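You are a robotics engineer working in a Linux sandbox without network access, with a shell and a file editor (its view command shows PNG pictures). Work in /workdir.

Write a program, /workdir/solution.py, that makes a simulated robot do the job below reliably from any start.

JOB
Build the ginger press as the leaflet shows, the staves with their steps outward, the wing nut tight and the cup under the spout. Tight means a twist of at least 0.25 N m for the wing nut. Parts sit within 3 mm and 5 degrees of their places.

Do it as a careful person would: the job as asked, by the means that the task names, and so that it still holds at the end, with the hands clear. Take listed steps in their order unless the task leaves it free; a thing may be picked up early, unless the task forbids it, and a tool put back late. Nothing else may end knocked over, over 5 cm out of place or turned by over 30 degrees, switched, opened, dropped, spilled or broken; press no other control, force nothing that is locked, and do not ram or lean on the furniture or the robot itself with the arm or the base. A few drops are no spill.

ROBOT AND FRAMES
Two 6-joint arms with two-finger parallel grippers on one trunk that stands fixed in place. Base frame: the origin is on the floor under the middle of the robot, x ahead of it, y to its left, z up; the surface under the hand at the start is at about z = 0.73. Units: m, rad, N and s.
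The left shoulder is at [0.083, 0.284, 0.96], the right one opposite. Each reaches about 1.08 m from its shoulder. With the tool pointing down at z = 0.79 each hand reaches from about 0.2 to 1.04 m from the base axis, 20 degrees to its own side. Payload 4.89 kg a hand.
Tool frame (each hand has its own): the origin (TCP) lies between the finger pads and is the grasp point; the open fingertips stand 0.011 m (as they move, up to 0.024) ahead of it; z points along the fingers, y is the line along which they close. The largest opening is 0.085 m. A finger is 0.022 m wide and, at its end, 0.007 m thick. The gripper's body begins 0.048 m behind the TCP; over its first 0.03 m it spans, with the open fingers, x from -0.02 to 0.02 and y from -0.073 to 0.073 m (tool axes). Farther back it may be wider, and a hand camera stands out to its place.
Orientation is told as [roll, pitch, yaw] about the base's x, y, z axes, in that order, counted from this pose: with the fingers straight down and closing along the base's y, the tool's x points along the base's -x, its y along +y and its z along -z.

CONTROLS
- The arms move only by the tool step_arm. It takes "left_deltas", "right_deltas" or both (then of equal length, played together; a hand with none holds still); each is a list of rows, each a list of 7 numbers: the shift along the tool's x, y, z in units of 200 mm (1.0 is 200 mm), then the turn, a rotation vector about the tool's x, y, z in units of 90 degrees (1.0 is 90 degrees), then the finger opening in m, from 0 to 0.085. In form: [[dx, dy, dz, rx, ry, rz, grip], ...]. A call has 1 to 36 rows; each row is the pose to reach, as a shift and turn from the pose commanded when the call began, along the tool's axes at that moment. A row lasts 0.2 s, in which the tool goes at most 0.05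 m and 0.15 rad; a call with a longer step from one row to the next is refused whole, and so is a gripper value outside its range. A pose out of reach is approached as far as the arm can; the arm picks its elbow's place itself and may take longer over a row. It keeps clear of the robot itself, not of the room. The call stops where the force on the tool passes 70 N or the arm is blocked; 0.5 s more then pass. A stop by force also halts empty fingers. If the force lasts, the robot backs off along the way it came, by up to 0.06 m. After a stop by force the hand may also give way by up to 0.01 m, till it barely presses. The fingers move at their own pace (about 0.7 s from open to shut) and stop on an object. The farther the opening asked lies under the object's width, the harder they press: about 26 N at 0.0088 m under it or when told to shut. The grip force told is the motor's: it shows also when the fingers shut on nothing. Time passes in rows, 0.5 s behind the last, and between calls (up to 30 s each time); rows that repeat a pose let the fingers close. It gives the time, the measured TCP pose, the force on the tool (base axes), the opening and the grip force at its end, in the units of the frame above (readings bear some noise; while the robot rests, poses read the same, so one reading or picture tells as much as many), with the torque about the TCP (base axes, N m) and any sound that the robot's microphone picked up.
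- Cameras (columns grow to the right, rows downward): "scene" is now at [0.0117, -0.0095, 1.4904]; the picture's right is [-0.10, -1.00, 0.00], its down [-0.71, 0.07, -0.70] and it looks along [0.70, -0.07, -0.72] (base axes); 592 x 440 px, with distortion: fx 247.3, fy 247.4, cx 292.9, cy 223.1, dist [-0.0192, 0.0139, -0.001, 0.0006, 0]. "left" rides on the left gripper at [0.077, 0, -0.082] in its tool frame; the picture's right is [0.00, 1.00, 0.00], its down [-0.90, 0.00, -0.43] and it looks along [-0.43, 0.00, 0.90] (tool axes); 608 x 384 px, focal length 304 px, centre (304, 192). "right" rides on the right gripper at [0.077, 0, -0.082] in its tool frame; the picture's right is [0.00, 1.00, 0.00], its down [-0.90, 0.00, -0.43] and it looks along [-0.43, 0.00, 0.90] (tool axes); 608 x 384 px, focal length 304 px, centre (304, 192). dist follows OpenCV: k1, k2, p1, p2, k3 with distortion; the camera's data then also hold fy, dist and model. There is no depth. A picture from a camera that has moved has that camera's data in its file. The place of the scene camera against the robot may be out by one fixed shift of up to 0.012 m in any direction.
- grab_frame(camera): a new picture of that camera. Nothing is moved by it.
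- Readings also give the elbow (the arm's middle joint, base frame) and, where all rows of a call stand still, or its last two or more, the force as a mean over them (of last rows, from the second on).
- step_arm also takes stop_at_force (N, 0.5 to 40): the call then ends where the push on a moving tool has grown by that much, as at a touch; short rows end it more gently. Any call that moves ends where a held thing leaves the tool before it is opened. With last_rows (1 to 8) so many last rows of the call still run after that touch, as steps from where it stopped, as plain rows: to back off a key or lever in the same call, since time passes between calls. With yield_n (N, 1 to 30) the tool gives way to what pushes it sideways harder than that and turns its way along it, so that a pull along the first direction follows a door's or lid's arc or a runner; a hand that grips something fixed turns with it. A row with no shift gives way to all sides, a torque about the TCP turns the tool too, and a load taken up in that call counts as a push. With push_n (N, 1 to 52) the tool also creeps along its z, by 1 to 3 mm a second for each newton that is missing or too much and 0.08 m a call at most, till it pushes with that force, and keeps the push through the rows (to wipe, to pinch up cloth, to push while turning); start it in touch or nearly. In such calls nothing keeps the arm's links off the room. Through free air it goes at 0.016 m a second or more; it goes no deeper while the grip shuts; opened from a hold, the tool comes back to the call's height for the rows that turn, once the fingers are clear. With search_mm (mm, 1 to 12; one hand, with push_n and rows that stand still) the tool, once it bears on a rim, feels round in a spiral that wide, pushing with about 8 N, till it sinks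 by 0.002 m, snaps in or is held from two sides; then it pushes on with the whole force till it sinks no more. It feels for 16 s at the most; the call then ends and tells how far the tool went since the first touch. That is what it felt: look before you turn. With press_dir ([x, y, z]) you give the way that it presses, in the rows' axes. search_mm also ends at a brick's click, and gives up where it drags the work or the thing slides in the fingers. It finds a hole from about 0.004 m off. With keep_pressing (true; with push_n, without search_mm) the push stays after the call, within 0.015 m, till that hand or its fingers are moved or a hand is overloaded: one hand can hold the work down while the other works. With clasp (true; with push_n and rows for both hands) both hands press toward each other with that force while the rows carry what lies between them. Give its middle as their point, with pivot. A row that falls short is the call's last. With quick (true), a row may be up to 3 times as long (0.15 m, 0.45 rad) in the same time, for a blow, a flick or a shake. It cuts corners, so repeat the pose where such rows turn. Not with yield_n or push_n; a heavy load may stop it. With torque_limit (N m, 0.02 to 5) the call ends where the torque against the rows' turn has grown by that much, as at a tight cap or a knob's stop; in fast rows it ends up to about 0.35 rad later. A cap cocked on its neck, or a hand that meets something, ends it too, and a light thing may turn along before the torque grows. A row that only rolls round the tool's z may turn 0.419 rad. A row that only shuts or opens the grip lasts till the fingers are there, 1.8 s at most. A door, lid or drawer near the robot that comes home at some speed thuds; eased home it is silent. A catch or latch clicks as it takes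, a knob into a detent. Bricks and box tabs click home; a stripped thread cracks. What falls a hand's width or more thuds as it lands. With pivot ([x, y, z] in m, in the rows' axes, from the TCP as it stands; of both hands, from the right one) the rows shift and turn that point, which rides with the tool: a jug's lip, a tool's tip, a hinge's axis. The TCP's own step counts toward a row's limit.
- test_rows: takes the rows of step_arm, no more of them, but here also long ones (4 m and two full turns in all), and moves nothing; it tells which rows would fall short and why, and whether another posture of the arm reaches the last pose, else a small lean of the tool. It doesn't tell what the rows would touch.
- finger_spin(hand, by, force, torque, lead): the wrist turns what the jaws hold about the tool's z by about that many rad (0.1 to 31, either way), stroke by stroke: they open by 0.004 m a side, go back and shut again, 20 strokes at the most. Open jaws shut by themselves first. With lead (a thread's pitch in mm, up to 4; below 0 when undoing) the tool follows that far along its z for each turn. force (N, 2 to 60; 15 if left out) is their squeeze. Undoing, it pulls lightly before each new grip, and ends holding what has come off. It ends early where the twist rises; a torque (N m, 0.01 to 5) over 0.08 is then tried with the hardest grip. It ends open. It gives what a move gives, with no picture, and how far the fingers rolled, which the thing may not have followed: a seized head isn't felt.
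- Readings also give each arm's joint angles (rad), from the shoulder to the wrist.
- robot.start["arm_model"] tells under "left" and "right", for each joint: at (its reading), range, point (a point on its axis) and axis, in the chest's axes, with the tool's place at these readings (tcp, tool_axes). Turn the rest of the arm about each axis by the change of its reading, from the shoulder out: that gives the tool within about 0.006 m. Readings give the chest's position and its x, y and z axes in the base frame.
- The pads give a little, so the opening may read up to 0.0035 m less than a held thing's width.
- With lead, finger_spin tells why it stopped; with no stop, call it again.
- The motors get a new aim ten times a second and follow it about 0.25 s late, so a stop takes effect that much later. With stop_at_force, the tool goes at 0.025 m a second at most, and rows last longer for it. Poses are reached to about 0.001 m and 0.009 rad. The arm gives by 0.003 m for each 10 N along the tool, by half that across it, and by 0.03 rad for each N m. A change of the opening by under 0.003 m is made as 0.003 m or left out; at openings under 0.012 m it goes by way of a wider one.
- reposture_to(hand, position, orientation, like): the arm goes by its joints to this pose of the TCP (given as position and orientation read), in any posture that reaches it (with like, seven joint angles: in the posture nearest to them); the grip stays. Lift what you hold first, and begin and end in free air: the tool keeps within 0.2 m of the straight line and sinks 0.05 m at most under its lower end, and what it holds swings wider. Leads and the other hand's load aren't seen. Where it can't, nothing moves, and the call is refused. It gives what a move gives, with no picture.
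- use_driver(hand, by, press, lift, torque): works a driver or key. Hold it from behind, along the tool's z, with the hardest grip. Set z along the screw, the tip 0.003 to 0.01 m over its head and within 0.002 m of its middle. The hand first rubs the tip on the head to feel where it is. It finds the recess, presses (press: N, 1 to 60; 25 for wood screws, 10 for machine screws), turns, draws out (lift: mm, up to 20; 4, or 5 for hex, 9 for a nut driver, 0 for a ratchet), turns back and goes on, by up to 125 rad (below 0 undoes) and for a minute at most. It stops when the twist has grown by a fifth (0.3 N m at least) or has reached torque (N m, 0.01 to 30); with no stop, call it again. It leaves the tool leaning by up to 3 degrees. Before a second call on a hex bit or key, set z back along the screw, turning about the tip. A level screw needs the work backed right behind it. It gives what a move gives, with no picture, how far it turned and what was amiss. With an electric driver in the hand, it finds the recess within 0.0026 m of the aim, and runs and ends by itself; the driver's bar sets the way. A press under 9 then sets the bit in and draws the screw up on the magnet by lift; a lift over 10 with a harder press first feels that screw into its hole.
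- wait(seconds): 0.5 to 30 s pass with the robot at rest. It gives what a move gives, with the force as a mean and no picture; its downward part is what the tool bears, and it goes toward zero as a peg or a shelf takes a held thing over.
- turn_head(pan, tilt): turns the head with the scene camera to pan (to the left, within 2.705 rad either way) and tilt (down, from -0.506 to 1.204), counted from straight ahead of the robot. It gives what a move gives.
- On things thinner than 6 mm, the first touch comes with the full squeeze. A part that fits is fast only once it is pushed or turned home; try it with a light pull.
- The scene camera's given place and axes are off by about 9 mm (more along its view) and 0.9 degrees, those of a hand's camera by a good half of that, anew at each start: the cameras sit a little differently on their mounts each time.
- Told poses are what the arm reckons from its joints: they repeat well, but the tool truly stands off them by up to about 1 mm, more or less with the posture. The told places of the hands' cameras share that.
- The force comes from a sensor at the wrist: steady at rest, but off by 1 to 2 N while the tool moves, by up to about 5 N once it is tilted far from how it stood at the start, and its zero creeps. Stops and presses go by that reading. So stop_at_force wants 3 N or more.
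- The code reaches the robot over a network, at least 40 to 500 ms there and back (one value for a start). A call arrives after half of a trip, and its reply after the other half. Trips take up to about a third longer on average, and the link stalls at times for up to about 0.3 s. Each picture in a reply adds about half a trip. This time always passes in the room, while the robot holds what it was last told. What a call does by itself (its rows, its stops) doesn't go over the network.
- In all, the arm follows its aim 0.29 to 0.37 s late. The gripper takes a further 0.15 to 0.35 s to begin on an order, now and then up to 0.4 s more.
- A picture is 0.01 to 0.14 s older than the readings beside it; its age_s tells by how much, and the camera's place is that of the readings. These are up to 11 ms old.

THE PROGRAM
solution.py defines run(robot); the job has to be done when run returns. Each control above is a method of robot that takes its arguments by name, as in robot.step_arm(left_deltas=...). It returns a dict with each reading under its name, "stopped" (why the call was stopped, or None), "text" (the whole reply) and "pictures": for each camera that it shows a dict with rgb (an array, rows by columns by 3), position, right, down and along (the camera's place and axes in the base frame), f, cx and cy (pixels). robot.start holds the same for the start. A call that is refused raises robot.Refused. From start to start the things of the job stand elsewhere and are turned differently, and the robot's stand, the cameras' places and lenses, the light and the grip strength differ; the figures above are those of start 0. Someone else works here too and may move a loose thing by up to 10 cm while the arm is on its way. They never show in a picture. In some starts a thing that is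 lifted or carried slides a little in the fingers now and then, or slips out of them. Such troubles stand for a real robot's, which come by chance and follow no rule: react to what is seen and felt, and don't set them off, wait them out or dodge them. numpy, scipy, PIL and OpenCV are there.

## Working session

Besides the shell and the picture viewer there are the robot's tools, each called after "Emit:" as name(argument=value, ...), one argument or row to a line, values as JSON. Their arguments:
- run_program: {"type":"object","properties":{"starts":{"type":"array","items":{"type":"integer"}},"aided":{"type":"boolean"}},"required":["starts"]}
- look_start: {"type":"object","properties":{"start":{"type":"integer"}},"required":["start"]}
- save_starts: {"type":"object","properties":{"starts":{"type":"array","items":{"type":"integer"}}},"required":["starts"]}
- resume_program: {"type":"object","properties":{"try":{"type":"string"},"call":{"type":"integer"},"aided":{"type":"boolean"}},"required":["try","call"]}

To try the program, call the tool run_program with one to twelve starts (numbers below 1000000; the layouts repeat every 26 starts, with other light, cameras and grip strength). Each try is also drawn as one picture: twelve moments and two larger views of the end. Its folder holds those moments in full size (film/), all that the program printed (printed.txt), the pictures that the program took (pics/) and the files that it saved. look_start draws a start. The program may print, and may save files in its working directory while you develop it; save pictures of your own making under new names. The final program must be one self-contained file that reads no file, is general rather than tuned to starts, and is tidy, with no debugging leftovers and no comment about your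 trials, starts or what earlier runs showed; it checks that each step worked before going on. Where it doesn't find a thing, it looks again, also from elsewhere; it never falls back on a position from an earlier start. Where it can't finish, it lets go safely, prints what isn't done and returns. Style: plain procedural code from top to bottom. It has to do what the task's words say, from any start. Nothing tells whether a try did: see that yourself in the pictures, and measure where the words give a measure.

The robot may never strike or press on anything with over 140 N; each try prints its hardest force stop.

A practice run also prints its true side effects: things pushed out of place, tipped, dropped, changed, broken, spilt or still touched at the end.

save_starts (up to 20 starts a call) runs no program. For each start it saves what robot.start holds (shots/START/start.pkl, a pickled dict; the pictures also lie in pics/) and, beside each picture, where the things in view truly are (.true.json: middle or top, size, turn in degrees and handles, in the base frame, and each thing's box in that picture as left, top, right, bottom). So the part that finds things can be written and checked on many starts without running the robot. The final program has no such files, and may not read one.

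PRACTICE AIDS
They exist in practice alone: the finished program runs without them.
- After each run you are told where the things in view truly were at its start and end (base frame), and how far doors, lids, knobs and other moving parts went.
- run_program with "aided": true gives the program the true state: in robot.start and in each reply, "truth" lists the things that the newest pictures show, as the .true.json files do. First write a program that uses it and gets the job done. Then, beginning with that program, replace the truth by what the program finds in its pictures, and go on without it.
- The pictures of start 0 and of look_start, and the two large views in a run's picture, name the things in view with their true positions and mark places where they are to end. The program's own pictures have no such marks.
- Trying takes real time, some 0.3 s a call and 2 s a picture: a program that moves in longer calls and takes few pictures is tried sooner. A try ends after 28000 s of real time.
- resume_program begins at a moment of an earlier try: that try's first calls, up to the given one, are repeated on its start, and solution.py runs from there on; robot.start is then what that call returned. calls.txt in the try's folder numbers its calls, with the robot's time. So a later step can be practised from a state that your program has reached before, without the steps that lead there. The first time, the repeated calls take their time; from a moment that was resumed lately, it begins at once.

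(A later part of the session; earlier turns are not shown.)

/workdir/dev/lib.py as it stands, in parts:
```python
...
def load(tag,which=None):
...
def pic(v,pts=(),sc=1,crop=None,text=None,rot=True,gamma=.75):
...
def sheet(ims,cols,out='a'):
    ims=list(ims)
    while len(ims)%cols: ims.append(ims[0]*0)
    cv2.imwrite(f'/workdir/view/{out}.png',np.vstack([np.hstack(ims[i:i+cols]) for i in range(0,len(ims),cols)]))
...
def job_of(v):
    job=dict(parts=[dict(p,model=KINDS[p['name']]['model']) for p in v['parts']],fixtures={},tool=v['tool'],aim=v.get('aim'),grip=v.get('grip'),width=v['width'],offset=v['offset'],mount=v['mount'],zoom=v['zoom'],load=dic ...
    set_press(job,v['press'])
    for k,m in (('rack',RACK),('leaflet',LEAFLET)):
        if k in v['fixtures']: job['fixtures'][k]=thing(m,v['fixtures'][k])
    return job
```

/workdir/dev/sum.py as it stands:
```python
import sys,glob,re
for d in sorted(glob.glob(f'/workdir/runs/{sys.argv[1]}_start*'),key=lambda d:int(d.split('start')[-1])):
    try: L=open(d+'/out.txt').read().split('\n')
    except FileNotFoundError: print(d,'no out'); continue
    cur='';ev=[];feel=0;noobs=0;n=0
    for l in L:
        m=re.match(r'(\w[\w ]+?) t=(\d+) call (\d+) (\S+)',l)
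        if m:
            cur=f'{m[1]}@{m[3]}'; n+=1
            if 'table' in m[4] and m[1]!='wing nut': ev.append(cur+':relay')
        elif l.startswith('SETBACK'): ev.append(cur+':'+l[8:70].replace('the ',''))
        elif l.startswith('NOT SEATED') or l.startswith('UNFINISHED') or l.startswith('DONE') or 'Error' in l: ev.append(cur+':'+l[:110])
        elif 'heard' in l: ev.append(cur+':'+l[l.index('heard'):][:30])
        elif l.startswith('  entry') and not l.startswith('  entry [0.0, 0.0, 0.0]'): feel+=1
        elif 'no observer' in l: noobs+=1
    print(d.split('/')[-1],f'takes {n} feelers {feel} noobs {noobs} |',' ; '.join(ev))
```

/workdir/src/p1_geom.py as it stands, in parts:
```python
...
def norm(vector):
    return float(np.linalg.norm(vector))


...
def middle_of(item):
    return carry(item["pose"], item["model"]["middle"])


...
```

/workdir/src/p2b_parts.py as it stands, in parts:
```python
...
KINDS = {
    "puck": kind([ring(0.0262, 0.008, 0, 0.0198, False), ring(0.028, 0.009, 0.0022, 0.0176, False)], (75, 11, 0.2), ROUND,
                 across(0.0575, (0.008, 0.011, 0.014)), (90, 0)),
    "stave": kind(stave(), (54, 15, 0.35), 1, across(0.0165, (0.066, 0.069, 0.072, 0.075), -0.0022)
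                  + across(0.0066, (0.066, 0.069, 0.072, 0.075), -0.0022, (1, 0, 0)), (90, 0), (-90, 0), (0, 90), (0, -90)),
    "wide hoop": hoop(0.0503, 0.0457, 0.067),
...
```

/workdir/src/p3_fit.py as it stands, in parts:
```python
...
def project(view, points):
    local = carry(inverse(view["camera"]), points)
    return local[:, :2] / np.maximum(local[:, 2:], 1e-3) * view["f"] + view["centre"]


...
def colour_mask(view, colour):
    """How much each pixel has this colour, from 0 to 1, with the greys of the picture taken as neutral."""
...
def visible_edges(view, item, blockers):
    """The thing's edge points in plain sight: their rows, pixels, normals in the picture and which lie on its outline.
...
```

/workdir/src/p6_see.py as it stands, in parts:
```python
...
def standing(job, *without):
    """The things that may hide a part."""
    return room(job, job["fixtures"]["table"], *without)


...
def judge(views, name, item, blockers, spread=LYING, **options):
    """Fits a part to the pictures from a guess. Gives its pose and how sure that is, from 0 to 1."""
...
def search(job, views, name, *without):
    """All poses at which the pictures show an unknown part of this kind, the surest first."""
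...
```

Emit:
run_program(
  starts=[0,1,2,3,6,7,14,20],
  aided=true,
)

```text
start 0: the program ran to its end; ended at 628 s after 314 calls; force stops 0; side effects: none; picture: runs/017_start0/film.png
truly, at the start (base frame, m): stave middle [0.644, 0.311, 0.774], turned -6.0 degrees; stave middle [0.64, 0.27, 0.774], turned -6.0 degrees; stave middle [0.635, 0.228, 0.774], turned -6.0 degrees; stave middle [0.63, 0.186, 0.774], turned -6.0 degrees; stave middle [0.625, 0.144, 0.774], turned -6.0 degrees; stave middle [0.699, 0.305, 0.774], turned -6.0 degrees; stave middle [0.694, 0.263, 0.774], turned -6.0 degrees; stave middle [0.69, 0.222, 0.774], turned -6.0 degrees; stave middle [0.685, 0.18, 0.774], turned -6.0 degrees; stave middle [0.68, 0.138, 0.774], turned -6.0 degrees; wide hoop middle [0.825, 0.285, 0.737], turned 8.0 degrees; narrow hoop middle [0.978, 0.487, 0.737], turned 113.0 degrees; puck of grated ginger middle [0.636, -0.03, 0.74], turned 22.0 degrees; puck of grated ginger middle [0.907, -0.352, 0.74], turned 172.0 degrees; pressing plate middle [0.874, -0.195, 0.744], turned 38.0 degrees; pressing block middle [0.986, -0.136, 0.738], turned 57.0 degrees
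truly, at the end (base frame, m): stave middle [0.842, 0.081, 0.835], turned 72.0 degrees; stave middle [0.842, 0.009, 0.835], turned -72.0 degrees; stave middle [0.86, 0.023, 0.835], turned -36.0 degrees; stave middle [0.868, 0.045, 0.835], turned 0.0 degrees; stave middle [0.861, 0.067, 0.835], turned 36.0 degrees; stave middle [0.799, 0.023, 0.835], turned -144.0 degrees; stave middle [0.818, 0.081, 0.835], turned 108.0 degrees; stave middle [0.818, 0.009, 0.835], turned -108.0 degrees; stave middle [0.761, 0.192, 0.735], turned -91.0 degrees; stave middle [0.741, 0.134, 0.736], turned 27.0 degrees; wide hoop middle [0.825, 0.285, 0.737], turned 8.0 degrees; narrow hoop middle [0.978, 0.487, 0.737], turned 113.0 degrees; puck of grated ginger middle [0.83, 0.045, 0.84], turned 15.0 degrees; puck of grated ginger middle [0.829, 0.045, 0.82], turned -157.0 degrees; pressing plate middle [0.874, -0.195, 0.744], turned 38.0 degrees; pressing block middle [0.986, -0.136, 0.738], turned 57.0 degrees
Trying again: the puck slipped out of the left hand
Trying again: the stave has shifted
Trying again: the stave has shifted
Trying again: the stave has shifted
Trying again: the stave has shifted
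Trying again: the stave slipped out of the left hand
Trying again: the stave slipped out of the left hand
Not finished: no way to take the stave

start 1: the program ran to its end; ended at 478 s after 226 calls; force stops 0; side effects: none; picture: runs/017_start1/film.png
truly, at the start (base frame, m): stave middle [0.763, 0.237, 0.774], turned -14.0 degrees; stave middle [0.753, 0.196, 0.774], turned -14.0 degrees; stave middle [0.743, 0.155, 0.774], turned -14.0 degrees; stave middle [0.733, 0.114, 0.774], turned -14.0 degrees; stave middle [0.722, 0.074, 0.774], turned -14.0 degrees; stave middle [0.816, 0.223, 0.774], turned -14.0 degrees; stave middle [0.806, 0.182, 0.774], turned -14.0 degrees; stave middle [0.796, 0.142, 0.774], turned -14.0 degrees; stave middle [0.786, 0.101, 0.774], turned -14.0 degrees; stave middle [0.776, 0.06, 0.774], turned -14.0 degrees; wide hoop middle [0.994, -0.231, 0.737], turned 165.0 degrees; narrow hoop middle [1.018, 0.316, 0.737], turned 173.0 degrees; puck of grated ginger middle [0.7, -0.189, 0.74], turned 43.0 degrees; puck of grated ginger middle [0.925, -0.536, 0.74], turned 15.0 degrees; pressing plate middle [0.731, -0.459, 0.744], turned -173.0 degrees; pressing block middle [0.812, -0.342, 0.738], turned -80.0 degrees
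truly, at the end (base frame, m): stave middle [0.911, -0.033, 0.835], turned 36.0 degrees; stave middle [0.891, -0.019, 0.835], turned 72.0 degrees; stave middle [0.892, -0.091, 0.835], turned -72.0 degrees; stave middle [0.918, -0.055, 0.835], turned 0.0 degrees; stave middle [0.91, -0.078, 0.835], turned -36.0 degrees; stave middle [0.816, 0.223, 0.774], turned -14.0 degrees; stave middle [0.806, 0.182, 0.774], turned -14.0 degrees; stave middle [0.796, 0.142, 0.774], turned -14.0 degrees; stave middle [0.786, 0.101, 0.774], turned -14.0 degrees; stave middle [0.868, -0.091, 0.835], turned -108.0 degrees; wide hoop middle [0.994, -0.231, 0.737], turned 165.0 degrees; narrow hoop middle [1.018, 0.316, 0.737], turned 173.0 degrees; puck of grated ginger middle [0.88, -0.056, 0.82], turned 47.0 degrees; puck of grated ginger middle [0.881, -0.055, 0.84], turned 38.0 degrees; pressing plate middle [0.731, -0.459, 0.744], turned -173.0 degrees; pressing block middle [0.812, -0.342, 0.738], turned -80.0 degrees
Trying again: no free way for the right hand
Trying again: no free way for the right hand
Trying again: no free way for the right hand
Trying again: no free way for the right hand
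Trying again: no free way for the right hand
Trying again: no free way for the right hand
Trying again: no free way for the right hand
Trying again: no free way for the right hand
Trying again: no free way for the right hand
Trying again: no free way for the right hand
Trying again: no free way for the right hand
Trying again: no free way for the right hand
Trying again: no free way for the right hand
Not finished: too many tries

start 2: the program ran to its end; ended at 247 s after 102 calls; force stops 0; side effects: press stave2 is still touched; picture: runs/017_start2/film.png
truly, at the start (base frame, m): stave middle [0.694, 0.313, 0.774], turned 6.0 degrees; stave middle [0.698, 0.271, 0.774], turned 6.0 degrees; stave middle [0.703, 0.229, 0.774], turned 6.0 degrees; stave middle [0.707, 0.188, 0.774], turned 6.0 degrees; stave middle [0.712, 0.146, 0.774], turned 6.0 degrees; stave middle [0.749, 0.319, 0.774], turned 6.0 degrees; stave middle [0.753, 0.277, 0.774], turned 6.0 degrees; stave middle [0.758, 0.235, 0.774], turned 6.0 degrees; stave middle [0.762, 0.194, 0.774], turned 6.0 degrees; stave middle [0.767, 0.152, 0.774], turned 6.0 degrees; wide hoop middle [0.882, 0.107, 0.737], turned -96.0 degrees; narrow hoop middle [0.93, 0.273, 0.737], turned -112.0 degrees; puck of grated ginger middle [1.049, -0.329, 0.74], turned 56.0 degrees; puck of grated ginger middle [0.758, -0.33, 0.74], turned -18.0 degrees; pressing plate middle [0.719, -0.426, 0.744], turned -98.0 degrees; pressing block middle [0.902, -0.451, 0.738], turned -76.0 degrees
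truly, at the end (base frame, m): stave middle [0.694, 0.313, 0.774], turned 6.0 degrees; stave middle [0.698, 0.271, 0.774], turned 6.0 degrees; stave middle [0.703, 0.23, 0.825], turned 6.0 degrees; stave middle [0.707, 0.188, 0.774], turned 6.0 degrees; stave middle [0.712, 0.146, 0.774], turned 6.0 degrees; stave middle [0.749, 0.319, 0.774], turned 6.0 degrees; stave middle [0.753, 0.277, 0.774], turned 6.0 degrees; stave middle [0.758, 0.235, 0.774], turned 6.0 degrees; stave middle [0.762, 0.194, 0.774], turned 6.0 degrees; stave middle [0.767, 0.152, 0.774], turned 6.0 degrees; wide hoop middle [0.882, 0.107, 0.737], turned -96.0 degrees; narrow hoop middle [0.93, 0.273, 0.737], turned -112.0 degrees; puck of grated ginger middle [0.831, -0.055, 0.84], turned 87.0 degrees; puck of grated ginger middle [0.83, -0.054, 0.82], turned -3.0 degrees; pressing plate middle [0.719, -0.426, 0.744], turned -98.0 degrees; pressing block middle [0.902, -0.451, 0.738], turned -76.0 degrees
Trying again: no free way for the left hand
Trying again: no free way for the left hand
Trying again: no free way for the left hand
Trying again: no free way for the left hand
Trying again: no free way for the left hand
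Trying again: no free way for the left hand
Trying again: no free way for the left hand
Trying again: no free way for the left hand
Trying again: no free way for the left hand
Trying again: no free way for the left hand
Trying again: no free way for the left hand
Trying again: no free way for the left hand
Trying again: no free way for the left hand
Not finished: too many tries

start 3: the program ran to its end; ended at 1755 s after 831 calls; force stops 0; side effects: none; picture: runs/017_start3/film.png
truly, at the start (base frame, m): stave middle [0.727, 0.357, 0.774], turned 14.0 degrees; stave middle [0.737, 0.316, 0.774], turned 14.0 degrees; stave middle [0.747, 0.276, 0.774], turned 14.0 degrees; stave middle [0.757, 0.235, 0.774], turned 14.0 degrees; stave middle [0.767, 0.194, 0.774], turned 14.0 degrees; stave middle [0.78, 0.37, 0.774], turned 14.0 degrees; stave middle [0.79, 0.33, 0.774], turned 14.0 degrees; stave middle [0.8, 0.289, 0.774], turned 14.0 degrees; stave middle [0.81, 0.248, 0.774], turned 14.0 degrees; stave middle [0.82, 0.207, 0.774], turned 14.0 degrees; wide hoop middle [0.722, 0.002, 0.737], turned 17.0 degrees; narrow hoop middle [0.972, 0.369, 0.737], turned -7.0 degrees; puck of grated ginger middle [0.929, -0.397, 0.74], turned 70.0 degrees; puck of grated ginger middle [0.919, -0.201, 0.74], turned 136.0 degrees; pressing plate middle [1.012, -0.038, 0.744], turned -76.0 degrees; pressing block middle [0.813, -0.456, 0.738], turned -65.0 degrees
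truly, at the end (base frame, m): stave middle [0.892, -0.041, 0.835], turned -72.0 degrees; stave middle [0.868, -0.041, 0.835], turned -108.0 degrees; stave middle [0.842, -0.005, 0.835], turned 180.0 degrees; stave middle [0.849, -0.027, 0.835], turned -144.0 degrees; stave middle [0.868, 0.031, 0.835], turned 108.0 degrees; stave middle [0.849, 0.017, 0.835], turned 144.0 degrees; wide hoop middle [0.88, -0.005, 0.817], turned -180.0 degrees; narrow hoop middle [0.88, -0.005, 0.862], turned 180.0 degrees; puck of grated ginger middle [0.881, -0.005, 0.84], turned 98.0 degrees; puck of grated ginger middle [0.88, -0.005, 0.82], turned 151.0 degrees; pressing plate middle [0.88, -0.006, 0.864], turned -138.0 degrees; pressing block middle [0.88, -0.005, 0.886], turned -90.0 degrees; thrust ring middle [0.88, -0.005, 0.9], turned -86.0 degrees; juice cup middle [0.879, -0.106, 0.76], turned -51.0 degrees; wing nut middle [0.88, -0.005, 0.921], turned -166.0 degrees; stave holder middle [0.774, 0.282, 0.74], turned -76.0 degrees
Trying again: the stave has shifted
Trying again: the stave has shifted
Trying again: the stave has shifted
Trying again: the stave has shifted
Trying again: the stave has shifted
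Trying again: the fingers didn't close on the stave as they should
Trying again: the fingers didn't close on the stave as they should
Trying again: the stave has shifted
Trying again: the stave has shifted
Trying again: the stave has shifted
Trying again: the stave has shifted
Trying again: the stave has shifted
Trying again: the stave doesn't keep still in the hand
Trying again: the block isn't where it was
Trying again: the wing nut slipped out of the right hand

start 6: the program ran to its end; ended at 416 s after 208 calls; force stops 0; side effects: none; picture: runs/017_start6/film.png
truly, at the start (base frame, m): stave middle [0.681, 0.221, 0.774], turned -2.0 degrees; stave middle [0.679, 0.179, 0.774], turned -2.0 degrees; stave middle [0.677, 0.137, 0.774], turned -2.0 degrees; stave middle [0.676, 0.095, 0.774], turned -2.0 degrees; stave middle [0.674, 0.053, 0.774], turned -2.0 degrees; stave middle [0.736, 0.219, 0.774], turned -2.0 degrees; stave middle [0.734, 0.177, 0.774], turned -2.0 degrees; stave middle [0.732, 0.135, 0.774], turned -2.0 degrees; stave middle [0.731, 0.093, 0.774], turned -2.0 degrees; stave middle [0.729, 0.051, 0.774], turned -2.0 degrees; wide hoop middle [0.918, 0.158, 0.737], turned -162.0 degrees; narrow hoop middle [0.969, 0.336, 0.737], turned -151.0 degrees; puck of grated ginger middle [1.002, -0.251, 0.74], turned -48.0 degrees; puck of grated ginger middle [0.706, -0.029, 0.74], turned 126.0 degrees; pressing plate middle [0.883, -0.371, 0.744], turned 179.0 degrees; pressing block middle [0.788, -0.23, 0.738], turned -159.0 degrees
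truly, at the end (base frame, m): stave middle [0.681, 0.221, 0.774], turned -2.0 degrees; stave middle [0.679, 0.179, 0.774], turned -2.0 degrees; stave middle [0.676, 0.053, 0.755], turned 91.0 degrees; stave middle [0.918, -0.055, 0.835], turned 0.0 degrees; stave middle [0.736, 0.219, 0.774], turned -2.0 degrees; stave middle [0.734, 0.177, 0.774], turned -2.0 degrees; stave middle [0.732, 0.135, 0.774], turned -2.0 degrees; stave middle [0.731, 0.093, 0.774], turned -2.0 degrees; stave middle [0.729, 0.051, 0.774], turned -2.0 degrees; wide hoop middle [0.918, 0.158, 0.737], turned -162.0 degrees; narrow hoop middle [0.969, 0.336, 0.737], turned -151.0 degrees; puck of grated ginger middle [0.88, -0.055, 0.84], turned -33.0 degrees; puck of grated ginger middle [0.88, -0.054, 0.82], turned 123.0 degrees; pressing plate middle [0.883, -0.371, 0.744], turned 179.0 degrees; pressing block middle [0.788, -0.23, 0.738], turned -159.0 degrees; thrust ring middle [0.756, -0.298, 0.736], turned -128.0 degrees
Trying again: the stave has shifted
Trying again: the stave slipped out of the right hand
Not finished: not found: stave

start 7: the program ran to its end; ended at 762 s after 417 calls; force stops 0; side effects: press stave1 is still touched; picture: runs/017_start7/film.png
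truly, at the start (base frame, m): stave middle [0.673, 0.438, 0.774], turned 0.0 degrees; stave middle [0.674, 0.396, 0.774], turned 0.0 degrees; stave middle [0.674, 0.354, 0.774], turned 0.0 degrees; stave middle [0.674, 0.312, 0.774], turned 0.0 degrees; stave middle [0.675, 0.27, 0.774], turned 0.0 degrees; stave middle [0.728, 0.438, 0.774], turned 0.0 degrees; stave middle [0.729, 0.396, 0.774], turned 0.0 degrees; stave middle [0.729, 0.354, 0.774], turned 0.0 degrees; stave middle [0.729, 0.312, 0.774], turned 0.0 degrees; stave middle [0.73, 0.27, 0.774], turned 0.0 degrees; wide hoop middle [0.881, 0.289, 0.737], turned -36.0 degrees; narrow hoop middle [0.93, 0.465, 0.737], turned 165.0 degrees; puck of grated ginger middle [0.771, -0.158, 0.74], turned 15.0 degrees; puck of grated ginger middle [0.866, -0.223, 0.74], turned 162.0 degrees; pressing plate middle [0.872, -0.116, 0.744], turned -40.0 degrees; pressing block middle [0.652, -0.229, 0.738], turned -82.0 degrees
truly, at the end (base frame, m): stave middle [0.635, 0.101, 0.807], turned 59.0 degrees; stave middle [0.861, 0.117, 0.835], turned 36.0 degrees; stave middle [0.819, 0.131, 0.835], turned 108.0 degrees; pressing plate middle [0.872, -0.116, 0.744], turned -40.0 degrees; pressing block middle [0.652, -0.229, 0.738], turned -82.0 degrees; thrust ring middle [0.742, -0.346, 0.736], turned -120.0 degrees; juice cup middle [0.864, -0.412, 0.752], turned -172.0 degrees; stave holder middle [0.701, 0.354, 0.74], turned -89.0 degrees
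Trying again: the stave doesn't go into its place
Trying again: the stave sticks on its way down
Trying again: the stave sticks on its way down
Trying again: the stave sticks on its way down
Trying again: the stave sticks on its way down
Trying again: the stave has shifted
Trying again: the stave has slid too far in the hand
Trying again: the stave wasn't made out in the hand
Trying again: the stave wasn't made out in the hand
Trying again: the stave wasn't made out in the hand
Trying again: the stave wasn't made out in the hand
Trying again: the stave wasn't made out in the hand
Trying again: the stave wasn't made out in the hand
Trying again: the stave wasn't made out in the hand
Trying again: the stave wasn't made out in the hand
Trying again: the stave wasn't made out in the hand
Trying again: the stave wasn't made out in the hand
Trying again: the stave wasn't made out in the hand
Trying again: the stave wasn't made out in the hand
Not finished: too many tries

start 14: the program ran to its end; ended at 1961 s after 876 calls; force stops 0; side effects: none; picture: runs/017_start14/film.png
truly, at the start (base frame, m): stave middle [0.74, 0.311, 0.774], turned -17.0 degrees; stave middle [0.728, 0.271, 0.774], turned -17.0 degrees; stave middle [0.715, 0.231, 0.774], turned -17.0 degrees; stave middle [0.703, 0.191, 0.774], turned -17.0 degrees; stave middle [0.69, 0.151, 0.774], turned -17.0 degrees; stave middle [0.793, 0.295, 0.774], turned -17.0 degrees; stave middle [0.78, 0.255, 0.774], turned -17.0 degrees; stave middle [0.768, 0.214, 0.774], turned -17.0 degrees; stave middle [0.755, 0.174, 0.774], turned -17.0 degrees; stave middle [0.743, 0.134, 0.774], turned -17.0 degrees; wide hoop middle [0.948, 0.139, 0.737], turned -92.0 degrees; narrow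 hoop middle [0.939, 0.279, 0.737], turned -87.0 degrees; puck of grated ginger middle [0.739, 0.053, 0.74], turned 105.0 degrees; puck of grated ginger middle [0.693, -0.273, 0.74], turned 92.0 degrees; pressing plate middle [0.995, -0.224, 0.744], turned 39.0 degrees; pressing block middle [0.723, -0.154, 0.738], turned 179.0 degrees
truly, at the end (base frame, m): stave middle [0.892, -0.091, 0.835], turned -72.0 degrees; stave middle [0.842, -0.055, 0.835], turned 180.0 degrees; stave middle [0.849, -0.033, 0.835], turned 144.0 degrees; stave middle [0.849, -0.077, 0.835], turned -144.0 degrees; stave middle [0.868, -0.019, 0.835], turned 108.0 degrees; stave middle [0.868, -0.091, 0.835], turned -108.0 degrees; wide hoop middle [0.88, -0.054, 0.817], turned 180.0 degrees; narrow hoop middle [0.88, -0.055, 0.862], turned -179.0 degrees; puck of grated ginger middle [0.88, -0.055, 0.84], turned 92.0 degrees; puck of grated ginger middle [0.881, -0.055, 0.82], turned 106.0 degrees; pressing plate middle [0.88, -0.055, 0.864], turned 34.0 degrees; pressing block middle [0.88, -0.054, 0.886], turned 89.0 degrees; thrust ring middle [0.879, -0.055, 0.9], turned -104.0 degrees; juice cup middle [0.88, -0.156, 0.76], turned -169.0 degrees; wing nut middle [0.88, -0.055, 0.921], turned 13.0 degrees; stave holder middle [0.741, 0.223, 0.74], turned -107.0 degrees

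start 20: the program ran to its end; ended at 1321 s after 731 calls; force stops 0; side effects: none; picture: runs/017_start20/film.png
truly, at the start (base frame, m): stave middle [0.74, 0.3, 0.774], turned -4.0 degrees; stave middle [0.737, 0.258, 0.774], turned -4.0 degrees; stave middle [0.735, 0.216, 0.774], turned -4.0 degrees; stave middle [0.732, 0.174, 0.774], turned -4.0 degrees; stave middle [0.729, 0.132, 0.774], turned -4.0 degrees; stave middle [0.795, 0.296, 0.774], turned -4.0 degrees; stave middle [0.792, 0.254, 0.774], turned -4.0 degrees; stave middle [0.789, 0.213, 0.774], turned -4.0 degrees; stave middle [0.787, 0.171, 0.774], turned -4.0 degrees; stave middle [0.784, 0.129, 0.774], turned -4.0 degrees; wide hoop middle [1.045, 0.127, 0.737], turned 135.0 degrees; narrow hoop middle [0.931, 0.38, 0.737], turned -122.0 degrees; puck of grated ginger middle [0.854, -0.244, 0.74], turned 103.0 degrees; puck of grated ginger middle [0.767, -0.125, 0.74], turned 72.0 degrees; pressing plate middle [0.806, -0.39, 0.744], turned 87.0 degrees; pressing block middle [0.725, -0.308, 0.738], turned 53.0 degrees
truly, at the end (base frame, m): 
Trying again: the stave has shifted
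Trying again: the stave has shifted
Trying again: the stave has shifted
Trying again: the fingers didn't close on the stave as they should
Trying again: the fingers didn't close on the stave as they should
Trying again: the stave has shifted
Trying again: the stave has shifted
Trying again: the stave has shifted
Trying again: the stave has shifted
Trying again: the stave has shifted
Trying again: the wing nut slipped out of the right hand
Trying again: the wing nut slipped out of the left hand
Trying again: the wing nut slipped out of the left hand
Not finished: too many tries
```

```bash
cd /workdir && python dev/sum.py 017
```

```text
017_start0 takes 17 feelers 2 noobs 0 | puck@66:heard: thud ; puck@66:puck slipped out of left hand ; stave@179:stave has shifted ; stave@181:stave has shifted ; stave@183:stave has shifted ; stave@185:stave has shifted ; stave@253:heard: thud ; stave@253:stave slipped out of left hand ; stave@263:heard: thud ; stave@263:stave slipped out of left hand ; stave@293:UNFINISHED no way to take the stave
017_start1 takes 21 feelers 0 noobs 0 | stave@226:no free way for right hand ; stave@226:no free way for right hand ; stave@226:no free way for right hand ; stave@226:no free way for right hand ; stave@226:no free way for right hand ; stave@226:no free way for right hand ; stave@226:no free way for right hand ; stave@226:no free way for right hand ; stave@226:no free way for right hand ; stave@226:no free way for right hand ; stave@226:no free way for right hand ; stave@226:no free way for right hand ; stave@226:no free way for right hand ; stave@226:UNFINISHED too many tries
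017_start2 takes 3 feelers 0 noobs 0 | stave@94:no free way for left hand ; stave@94:no free way for left hand ; stave@94:no free way for left hand ; stave@94:no free way for left hand ; stave@94:no free way for left hand ; stave@94:no free way for left hand ; stave@94:no free way for left hand ; stave@94:no free way for left hand ; stave@94:no free way for left hand ; stave@94:no free way for left hand ; stave@94:no free way for left hand ; stave@94:no free way for left hand ; stave@94:no free way for left hand ; stave@94:UNFINISHED too many tries
017_start3 takes 34 feelers 4 noobs 1 | stave@85:stave has shifted ; stave@87:stave has shifted ; stave@89:stave has shifted ; stave@91:stave has shifted ; stave@115:stave has shifted ; stave@186:fingers didn't close on stave as they should ; stave@195:fingers didn't close on stave as they should ; stave@203:stave has shifted ; stave@204:stave has shifted ; stave@206:stave has shifted ; stave@260:stave has shifted ; stave@262:stave has shifted ; stave@333:stave doesn't keep still in hand ; block@476:block isn't where it was ; wing nut@521:wing nut slipped out of right hand ; cup@800:DONE 1754.9
017_start6 takes 6 feelers 0 noobs 0 | stave@88:stave has shifted ; stave@141:heard: thud ; stave@141:stave slipped out of right hand ; stave@141:UNFINISHED not found: stave
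017_start7 takes 14 feelers 10 noobs 0 | stave@130:stave doesn't go into its place ; stave@130:stave sticks on its way down ; stave@130:stave sticks on its way down ; stave@130:stave sticks on its way down ; stave@130:stave sticks on its way down ; stave@259:stave has shifted ; stave@390:stave has slid too far in hand ; stave@390:stave wasn't made out in hand ; stave@390:stave wasn't made out in hand ; stave@390:stave wasn't made out in hand ; stave@390:stave wasn't made out in hand ; stave@390:stave wasn't made out in hand ; stave@390:stave wasn't made out in hand ; stave@390:stave wasn't made out in hand ; stave@390:stave wasn't made out in hand ; stave@390:stave wasn't made out in hand ; stave@390:stave wasn't made out in hand ; stave@390:stave wasn't made out in hand ; stave@390:stave wasn't made out in hand ; stave@390:UNFINISHED too many tries
017_start14 takes 23 feelers 2 noobs 1 | stave@270:relay ; narrow hoop@372:relay ; cup@844:DONE 1960.9
017_start20 takes 42 feelers 0 noobs 1 | stave@219:stave has shifted ; stave@222:stave has shifted ; stave@224:stave has shifted ; stave@226:fingers didn't close on stave as they should ; stave@236:fingers didn't close on stave as they should ; stave@246:stave has shifted ; stave@270:stave has shifted ; stave@272:stave has shifted ; stave@321:relay ; stave@321:stave has shifted ; stave@323:relay ; stave@323:stave has shifted ; stave@325:relay ; wide hoop@393:relay ; wide hoop@410:NOT SEATED ; wing nut@545:wing nut slipped out of right hand ; wing nut@571:wing nut slipped out of left hand ; wing nut@582:wing nut slipped out of left hand ; wing nut@716:UNFINISHED too many tries
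```

```bash
cd /workdir && cat > dev/o.sh <<'E'
#!/bin/bash
# o.sh RUN from_call to_call : log between two takes
awk -v a=$2 -v b=$3 '/ t=[0-9]+ call /{for(i=1;i<=NF;i++) if($i=="call"){c=$(i+1)+0;break}} c>=a&&c<=b' /workdir/runs/$1/out.txt | grep -v "anchor" | sed 's/STOP stopped in row/STOP row/; s/the force on the tool changed.*/force/; s/, / /g' | awk '/^    v[0-9]+ /{printf "%s%s ", $1,$2; next}{print}' | cut -c1-${4:-175}
E
chmod +x dev/o.sh; dev/o.sh 017_start0 60 300; echo; dev/o.sh 017_start6 85 300
```

```text
puck t=163 call 66 press l c=2.15 w=57.5 at [0 0 14] lean 30/30 up0 sp 313/182 roll -6/1 op 75.5 drop 1.5 rel 75.5
v26l   seen puck 0.72 [-0.0 0.3 0.1] [0.0 0.0 3.9]
  grip 57.5 57.7 17.5 [0.5 0.3 -0.2] [0.1 -0.1 -0.2]
   # 75 step_arm STOP row 11 (left hand): the held thing left the tool; the commanded pose is now the heard: thud
SETBACK the puck slipped out of the left hand
v27l puck t=193 call 77 press l c=2.07 w=57.5 at [0 0 14] lean 30/30 up0 sp 284/182 roll 5/1 op 75.5 drop 1.5 rel 75.5
v28l   seen puck 0.73 [0.2 -0.1 0.2] [-0.0 0.0 -3.7]
  grip 57.5 58.0 15.7 [0.4 0.2 -0.4] [0.2 0.6 -0.1]
v29l v30r   in hand 2 0.76 0.76 [0.2 0.3 0.3] [-0.1 -0.0 0.2] foot [0.1 0.3 -0.4] w 58.0
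  entry [0.0 0.0 0.0] off [-0.4 -0.4 83.8] False [0.5 0.2 -0.7]
  down 1.1 False [0.6 0.5 -0.5]
v31l v32r   seated 2 [0.74 0.74 0.74] [0.1 -0.4 0.3] [0.9 -0.2 0.1]
stave t=236 call 100 press l c=1.85 w=16.5 at [-2 0 66] lean 15/15 up0 sp 387/87 roll 0/-19 op 27.5 drop 1.5 rel 34.5
v33l   seen stave 0.91 [-1.0 -0.1 -0.0] [0.1 -0.0 -0.7]
  grip 16.5 16.5 25.8 [0.6 -0.2 0.1] [0.2 0.1 0.0]
v34l v35r   in hand 2 0.88 0.88 [0.1 0.4 0.0] [0.1 -0.9 -0.1] foot [1.0 -0.3 -0.0] w 16.5
  entry [0.0 0.0 0.0] off [-0.4 -0.2 8.1] False [0.7 -0.4 0.1]
  down 1.6 False [0.2 -0.3 0.3]
v36l v37r   seated 2 [0.87 0.85 0.68] [-0.1 0.4 -1.0] [-0.1 -1.1 0.9]
stave t=281 call 123 press l c=3.20 w=6.6 at [-2 5 66] lean 30/30 up1 sp 333/76 roll 78/98 op 24.6 drop 1.5 rel 12.6
v38l   seen stave 0.89 [-0.4 0.1 -0.0] [0.1 0.0 -0.5]
  grip 6.6 6.4 25.9 [-0.8 -0.6 0.8] [-0.3 0.4 -0.4]
v39l v40r   in hand 2 0.83 0.83 [0.6 -0.8 0.3] [0.9 -1.9 0.1] foot [1.9 1.6 -0.1] w 6.4
   # 138 step_arm STOP row 7 (left hand): force
  entry [0.0 0.0 0.0] off [0.7 0.8 11.4] True [-0.7 0.0 0.8]
   # 143 step_arm STOP row 7 (left hand): force
  entry [1.2 0.0 0.0] off [1.3 0.7 11.6] True [-0.7 -0.3 0.9]
  entry [0.0 1.2 0.0] off [0.2 1.2 8.3] False [-0.6 -0.7 1.0]
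  down 1.1 False [-0.5 -0.7 0.5]
v41l v42r   seated 2 [0.77 0.79 0.67] [0.2 -0.6 -1.0] [-0.4 -1.3 0.5]
stave t=331 call 153 press r c=3.00 w=6.6 at [-2 -5 66] lean 30/30 up0 sp 130/151 roll 44/-2 op 24.6 drop 1.5 rel 12.6
v43r   seen stave 0.78 [-0.3 1.6 0.0] [-0.0 -0.0 -2.8]
  grip 6.6 6.4 25.2 [0.0 1.4 1.4] [0.7 0.0 0.9]
v44l v45r   in hand 2 0.89 0.89 [1.0 0.4 -1.1] [0.0 0.8 0.2] foot [-2.4 -0.2 0.4] w 6.4
  entry [0.0 0.0 0.0] off [0.1 0.1 8.6] False [0.7 0.7 -0.7]
  down 1.3 False [0.2 0.4 -1.2]
v46l v47r   seated 2 [0.77 0.75 0.7] [0.3 -0.2 -0.8] [-0.3 -0.5 -1.5]
stave t=381 call 179 press l c=2.58 w=16.5 at [-2 0 75] lean 0/0 up0 sp 292/33 roll 7/51 op 34.5 drop 10.5 rel 34.5
v48l   seen stave 0.57 [-7.3 0.2 -0.0] [0.0 -0.0 0.1]
SETBACK the stave has shifted
stave t=387 call 181 press l c=2.58 w=16.5 at [-2 0 75] lean 0/0 up0 sp 298/33 roll 7/51 op 34.5 drop 10.5 rel 34.5
v49l   seen stave 0.85 [6.2 -0.6 -0.0] [0.1 -0.0 -3.9]
SETBACK the stave has shifted
stave t=391 call 183 press l c=2.57 w=16.5 at [-2 0 75] lean 0/0 up0 sp 292/33 roll 3/51 op 34.5 drop 10.5 rel 34.5
v50l   seen stave 0.61 [-6.2 1.1 -0.0] [-0.0 -0.0 4.0]
SETBACK the stave has shifted
stave t=395 call 185 press l c=2.58 w=16.5 at [-2 0 75] lean 0/0 up0 sp 299/33 roll 7/51 op 34.5 drop 10.5 rel 34.5
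v51l   seen stave 0.82 [6.4 -0.7 -0.0] [0.0 -0.0 0.5]
SETBACK the stave has shifted
stave t=399 call 187 press l c=2.58 w=16.5 at [-2 0 75] lean 0/0 up0 sp 293/33 roll 7/51 op 34.5 drop 10.5 rel 34.5
v52l   seen stave 0.75 [-0.2 0.1 -0.0] [0.0 -0.0 -1.2]
  grip 16.5 16.5 25.6 [0.1 -0.6 0.3] [-0.2 -1.1 1.2]
v53l v54r   in hand 2 0.87 0.87 [0.2 -0.9 0.9] [-1.6 -1.8 0.1] foot [1.1 2.3 -0.8] w 16.5
  entry [0.0 0.0 0.0] off [-0.5 -0.8 10.4] False [0.6 0.5 -0.2]
v55l v56r   seated 2 [0.78 0.75 0.65] [-0.3 -0.3 -1.2] [0.2 0.2 -1.2]
stave t=435 call 208 press l c=2.13 w=16.5 at [-2 0 75] lean 0/0 up0 sp 326/54 roll -9/86 op 34.5 drop 10.5 rel 34.5
v57l   seen stave 0.87 [-0.7 -0.0 -0.0] [0.1 -0.0 -0.7]
  grip 16.5 16.5 25.5 [0.0 -0.5 0.6] [-0.2 0.2 -0.3]
v58l v59r   in hand 2 0.83 0.83 [1.0 -0.9 -0.8] [0.0 -1.4 -0.4] foot [1.1 0.7 0.9] w 16.5
  entry [0.0 0.0 0.0] off [-0.7 -0.3 10.8] False [0.3 0.4 0.6]
v60l v61r   seated 2 [0.79 0.78 0.76] [0.1 -0.1 -0.6] [-0.2 0.1 -0.4]
stave t=470 call 230 press l c=2.47 w=16.5 at [-2 0 75] lean 0/0 up0 sp 261/44 roll 0/-88 op 34.5 drop 10.5 rel 34.5
v62l   seen stave 0.91 [-0.9 -0.2 0.0] [0.0 0.0 0.0]
  grip 16.5 16.5 25.5 [-0.2 -0.6 0.6] [0.1 0.1 -0.3]
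v63l v64r   in hand 2 0.79 0.79 [1.4 1.1 -0.3] [-0.5 -1.0 0.2] foot [1.6 -0.5 0.4] w 16.5
  entry [0.0 0.0 0.0] off [-0.4 -0.5 10.8] False [0.6 -0.6 0.2]
v65l v66r   seated 2 [0.84 0.85 0.74] [-0.3 0.1 -1.2] [0.6 -0.3 -0.6]
stave t=513 call 253 press l c=2.17 w=16.5 at [-2 0 75] lean 0/0 up0 sp 251/74 roll 2/122 op 34.5 drop 10.5 rel 34.5
v67l   seen stave 0.92 [-0.8 -0.2 -0.0] [0.0 -0.0 -0.3]
  grip 16.5 16.5 25.6 [0.1 -0.4 0.0] [-0.5 -0.8 0.8]
   # 261 step_arm STOP row 10 (left hand): the held thing left the tool; the commanded pose is now the heard: thud
SETBACK the stave slipped out of the left hand
v68l stave t=534 call 263 press l c=2.06 w=16.5 at [-2 0 75] lean 0/0 up0 sp 240/74 roll 6/122 op 34.5 drop 10.5 rel 34.5
v69l   seen stave 0.89 [-0.8 -0.2 -0.0] [0.0 -0.0 0.9]
  grip 16.5 16.5 25.9 [0.2 -0.5 0.3] [0.0 -0.1 0.2]
   # 271 step_arm STOP row 15 (left hand): the held thing left the tool; the commanded pose is now the heard: thud
SETBACK the stave slipped out of the left hand
v70l stave t=554 call 273 press l c=2.18 w=16.5 at [-2 0 75] lean 0/0 up0 sp 267/74 roll -4/122 op 34.5 drop 10.5 rel 34.5
v71l   seen stave 0.89 [-0.9 -0.2 0.0] [0.0 0.0 -0.3]
  grip 16.5 16.5 25.8 [0.2 -0.4 0.5] [-0.0 -0.1 -0.0]
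v72l v73r   in hand 2 0.86 0.86 [1.5 -0.5 -0.0] [0.3 -0.7 -0.0] foot [1.0 -0.2 0.0] w 16.5
  entry [0.0 0.0 0.0] off [0.1 0.3 10.4] False [0.2 0.2 0.3]
v74l v75r   seated 2 [0.83 0.84 0.67] [0.1 0.3 -1.2] [0.4 -0.1 -0.4]
stave t=585 call 293 press l c=2.06 w=16.5 at [-2 0 75] lean 0/0 up0 sp 271/66 roll -8/-125 op 34.5 drop 10.5 rel 34.5
v76l   seen stave 0.91 [-0.4 -0.1 0.0] [0.0 0.0 -0.0]
  grip 16.5 16.5 25.5 [0.2 -0.7 0.2] [0.4 0.3 -0.6]
v77l v78r   in hand 2 0.81 0.81 [1.0 0.9 -1.8] [0.0 0.6 -0.3] foot [2.0 0.4 1.7] w 16.5
  entry [0.0 0.0 0.0] off [-0.2 0.0 10.5] False [0.0 -0.1 -0.1]
v79l v80r   seated 2 [0.75 0.74 0.64] [-0.6 -0.6 0.0] [0.6 -0.5 0.5]
UNFINISHED no way to take the stave

stave t=195 call 88 press r c=2.56 w=16.5 at [-2 0 66] lean 15/15 up0 sp 201/31 roll -31/-52 op 27.5 drop 1.5 rel 34.5
v31r   seen stave 0.75 [-4.0 -0.1 -0.2] [-0.0 -0.0 -1.7]
SETBACK the stave has shifted
stave t=203 call 90 press r c=2.48 w=16.5 at [-2 0 66] lean 15/15 up0 sp 202/31 roll -33/-52 op 27.5 drop 1.5 rel 34.5
v32r   seen stave 0.82 [-3.1 0.5 -0.0] [-0.0 -0.0 -3.2]
  grip 16.5 16.4 23.3 [-0.2 0.4 -0.5] [0.0 -0.0 -0.3]
v33l v34r   in hand 2 0.78 0.78 [-5.3 0.6 0.7] [0.1 -2.1 0.2] foot [6.6 -4.1 0.8] w 16.4
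v35l v36r   in hand 2 0.8 0.8 [0.1 0.2 -0.5] [0.2 -0.0 0.6] foot [-0.1 0.1 0.5] w 16.4
  entry [0.0 0.0 0.0] off [0.3 0.0 10.6] False [0.5 -0.9 1.1]
v37l v38r   seated 2 [0.49 0.45 0.36] [0.3 -0.9 -2.0] [-1.3 0.4 0.3]
stave t=249 call 117 press r c=4.21 w=16.5 at [4 0 77] lean 15/15 up0 sp 166/37 roll -34/-15 op 27.5 drop 10.5 rel 34.5
v39r   seen stave 0.93 [-1.0 -0.0 -0.0] [-0.2 0.0 1.8]
  grip 16.5 16.8 23.8 [0.4 0.5 -0.5] [0.0 0.1 -0.3]
v40l v41r   in hand 2 0.78 0.78 [-0.1 0.8 -0.5] [1.6 -1.4 0.2] foot [1.9 -1.3 0.4] w 16.8
  entry [0.0 0.0 0.0] off [0.2 -0.3 10.5] False [0.4 0.5 -1.0]
v42l v43r   seated 2 [0.8 0.8 0.57] [0.3 -0.3 -1.2] [-0.4 -1.0 -0.7]
stave t=293 call 141 press r c=3.05 w=6.6 at [-2 -5 66] lean 30/30 up0 sp 184/151 roll 60/5 op 24.6 drop 1.5 rel 12.6
v44r   seen stave 0.8 [0.4 3.2 0.0] [-0.0 -0.1 1.7]
  grip 6.6 6.4 23.9 [0.3 0.6 1.3] [0.3 -0.2 1.0]
   # 151 step_arm STOP row 10 (right hand): the held thing left the tool; the commanded pose is now th heard: thud
SETBACK the stave slipped out of the right hand
v45l v46l UNFINISHED not found: stave
```

```bash
cd /workdir && python - <<'E'
import glob,re,ast
for d in sorted(glob.glob('runs/017_*')):
    cur='';seen='';first=True
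    for l in open(d+'/out.txt'):
        if re.match(r'\w[\w ]+ t=\d+ call',l): cur=re.sub(r' sp .*','',l.strip()); 
        if l.startswith('  seen'): seen=re.search(r'\[.*?\]',l)[0]
        if l.startswith('  in hand'):
            a=[ast.literal_eval(x) for x in re.findall(r'\[.*?\]',l)]
            if max(map(abs,a[0]))>2.6 or max(map(abs,a[1]))>4: print(d[9:],cur.replace(', ',' '),'| seen',seen.replace(', ',' '),'|',l[10:].split('foot')[0].replace(', ',' '))
E
dev/o.sh 017_start7 130 130 150 | head -50;  dev/o.sh 017_start7 390 400 150 | head -12
```

```text
start20 stave t=268 call 111 press l c=3.04 w=16.5 at [-2 0 66] lean 30/30 up0 | seen [-0.8 0.2 -0.1] | 2 0.77 0.77 [0.1 0.6 3.0] [0.1 0.8 0.2] 
start20 stave t=608 call 298 press l c=3.15 w=6.6 at [-2 -5 66] lean 30/30 up0 | seen [0.0 2.5 0.0] | 2 0.82 0.82 [3.0 0.4 -2.6] [-0.1 0.5 0.1] 
start3 stave t=728 call 333 press l c=2.60 w=16.5 at [-2 0 75] lean 15/15 up1 | seen [1.5 2.5 0.0] | 2 0.62 0.62 [-2.8 -0.5 -1.1] [0.9 0.2 1.5] 
start3 stave t=728 call 333 press l c=2.60 w=16.5 at [-2 0 75] lean 15/15 up1 | seen [1.5 2.5 0.0] | 2 0.54 0.58 [2.9 -0.3 0.6] [-0.5 -3.2 0.2] 
start6 stave t=203 call 90 press r c=2.48 w=16.5 at [-2 0 66] lean 15/15 up0 | seen [-3.1 0.5 -0.0] | 2 0.78 0.78 [-5.3 0.6 0.7] [0.1 -2.1 0.2] 
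start7 puck t=202 call 83 press r c=2.02 w=57.5 at [0 0 14] lean 30/30 up0 | seen [-0.7 -1.2 -0.1] | 2 0.73 0.73 [0.6 -0.6 2.1] [-0.2 4.6 0.1] 
start7 stave t=295 call 130 press l c=2.48 w=16.5 at [-2 0 75] lean 0/0 up0 | seen [3.2 1.2 0.0] | 2 0.51 0.56 [5.5 -0.2 0.5] [-0.9 -1.3 0.5] 
start7 stave t=295 call 130 press l c=2.48 w=16.5 at [-2 0 75] lean 0/0 up0 | seen [3.2 1.2 0.0] | 1 0.72 0.72 [2.5 -0.3 -4.0] [0.2 -0.5 0.0] 
start7 stave t=710 call 390 press l c=5.10 w=6.6 at [-2 4 73] lean 45/45 up1 | seen [1.8 0.5 0.0] | 2 0.84 0.84 [-1.5 0.4 -3.8] [-0.1 -1.9 -0.1] 
stave t=295 call 130 press l c=2.48 w=16.5 at [-2 0 75] lean 0/0 up0 sp 298/39 roll -1/13 op 34.5 drop 10.5 rel 34.5
v45l   seen stave 0.65 [3.2 1.2 0.0] [-0.1 0.0 15.5]
  grip 16.5 17.6 27.6 [0.4 0.0 0.5] [-0.3 0.0 0.7]
v46l v47r   in hand 2 0.51 0.56 [5.5 -0.2 0.5] [-0.9 -1.3 0.5] foot [-3.7 1.0 -0.4] w 17.6
v48l v49r   in hand 2 0.55 0.55 [-0.4 0.2 -0.2] [0.4 -0.2 0.6] foot [0.6 -0.3 0.2] w 17.6
   # 147 step_arm STOP row 5 (left hand): force
  entry [0.0 0.0 0.0] off [0.3 0.1 13.8] True [0.5 -0.5 -0.1]
   # 150 step_arm STOP row 5 (left hand): force
  entry [1.2 0.0 0.0] off [0.8 0.4 14.2] True [0.4 -0.5 -0.2]
   # 154 step_arm STOP row 5 (left hand): force
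  entry [0.0 1.2 0.0] off [-0.6 1.2 13.6] True [0.7 -0.2 -0.5]
   # 157 step_arm STOP row 5 (left hand): force
  entry [-1.2 0.0 0.0] off [-1.1 -0.6 13.8] True [0.8 0.4 -0.6]
   # 161 step_arm STOP row 5 (left hand): force
  entry [-0.0 -1.2 0.0] off [-0.3 -1.4 14.7] True [0.6 0.1 0.4]
   # 165 step_arm STOP row 5 (left hand): force
  entry [2.4 0.0 0.0] off [2.4 0.2 14.6] True [0.1 -0.6 -0.2]
   # 168 step_arm STOP row 5 (left hand): force
  entry [1.2 2.1 0.0] off [0.3 2.3 14.4] True [0.1 -0.2 -0.4]
   # 173 step_arm STOP row 5 (left hand): force
  entry [-1.2 2.1 0.0] off [-0.8 1.8 13.9] True [0.8 -0.3 0.1]
   # 176 step_arm STOP row 5 (left hand): force
  entry [-2.4 0.0 0.0] off [-2.6 0.3 14.4] True [0.0 0.0 0.1]
   # 179 step_arm STOP row 5 (left hand): force
  entry [-1.2 -2.1 0.0] off [-2.0 -2.9 14.7] True [0.3 0.3 0.1]
   # 182 step_arm STOP row 5 (left hand): force
  entry [1.2 -2.1 0.0] off [1.8 -1.8 14.7] True [-0.2 -0.4 0.2]
SETBACK the stave doesn't go into its place
set down stave [0.657 -0.1 0.73]
v50l   in hand 1 0.72 0.72 [2.5 -0.3 -4.0] [0.2 -0.5 0.0] foot [-1.7 0.4 4.1] w 17.6
v51l   in hand 1 0.75 0.75 [0.4 -0.1 -0.3] [-0.1 -0.4 0.2] foot [0.1 0.0 0.3] w 17.6
   # 192 step_arm STOP row 2 (left hand): force
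  down 5.1 True [0.5 -0.3 0.5]
SETBACK the stave sticks on its way down
set down stave [0.657 -0.1 0.73]
v52l   in hand 1 0.72 0.72 [0.4 -0.1 -0.2] [0.0 -0.2 0.0] foot [-0.1 -0.0 0.2] w 17.6
   # 197 step_arm STOP row 2 (left hand): force
  down 5.4 True [0.3 -0.1 -0.2]
SETBACK the stave sticks on its way down
set down stave [0.657 -0.1 0.73]
v53l   in hand 1 0.73 0.73 [0.2 -0.2 0.1] [0.0 0.5 0.1] foot [-0.8 0.2 -0.0] w 17.6
   # 202 step_arm STOP row 2 (left hand): force
  down 4.9 True [0.7 -0.2 0.5]
SETBACK the stave sticks on its way down
set down stave [0.657 -0.1 0.73]
v54l   in hand 1 0.72 0.72 [-0.1 0.1 -0.1] [-0.2 0.6 0.3] foot [-0.4 0.6 0.2] w 17.6
   # 207 step_arm STOP row 2 (left hand): force
  down 5.2 True [1.0 -0.1 0.4]
SETBACK the stave sticks on its way down
set down stave [0.657 -0.02 0.73]
stave t=710 call 390 press l c=5.10 w=6.6 at [-2 4 73] lean 45/45 up1 sp 230/174 roll -58/90 op 24.6 drop 8.5 rel 12.6
v101l   seen stave 0.49 [1.8 0.5 0.0] [0.0 -0.0 7.1]
  grip 6.6 6.5 27.5 [1.0 0.3 0.0] [-0.1 0.6 -1.6]
v102l v103r   in hand 2 0.84 0.84 [-1.5 0.4 -3.8] [-0.1 -1.9 -0.1] foot [-0.6 6.3 1.7] w 6.5
SETBACK the stave has slid too far in the hand
set down stave [0.637 0.1 0.73]
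v104l   in hand 1 0.0 0.0 [-0.0 -0.0 0.0] [0.0 -0.0 -0.0] foot [-0.0 -0.0 -0.0] w 6.5
SETBACK the stave wasn't made out in the hand
set down stave [0.637 0.1 0.73]
v105l   in hand 1 0.0 0.0 [-0.0 -0.0 0.0] [0.0 -0.0 -0.0] foot [-0.0 -0.0 -0.0] w 6.5
SETBACK the stave wasn't made out in the hand
set down stave [0.637 0.1 0.73]
```

```bash
cd /workdir && cat > dev/t13.py <<'E'
exec(open('/workdir/dev/lib.py').read())
ims=[]
for tag,n in (('017_start0',48),('017_start7',45),('017_start6',31),('017_start3',None)):
    if n is None: n=int(os.popen("grep -A1 'call 85 ' /workdir/runs/017_start3/out.txt | tail -1").read().split()[0][1:])
    v=load(tag,[n])[0]; job=job_of(v); t=v['tool'][v['hand']]
    it=min([p for p in job['parts'] if p['name']=='stave' and p['state']=='loose'],key=lambda p:norm(p['pose'][:2,3]-t[:2,3]))
    B=standing(job,it); pose,s=judge([v],'stave',it,B)
    c=project(v,middle_of(it)[None])[0]
    ims.append(pic(v,[visible_edges(v,it,B)[1],visible_edges(v,dict(it,pose=pose),B)[1]],sc=2.2,crop=(*c,170,200),text=f'{tag} {s:.2f}'))
    m=dict(v,rgb=np.dstack([colour_mask(v,KINDS['stave']['colour'])*255]*3)); ims.append(pic(m,[],sc=2.2,crop=(*c,170,200)))
sheet(ims[0::2]+ims[1::2],4)
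E
python dev/t13.py
```

```text
(no output)
```

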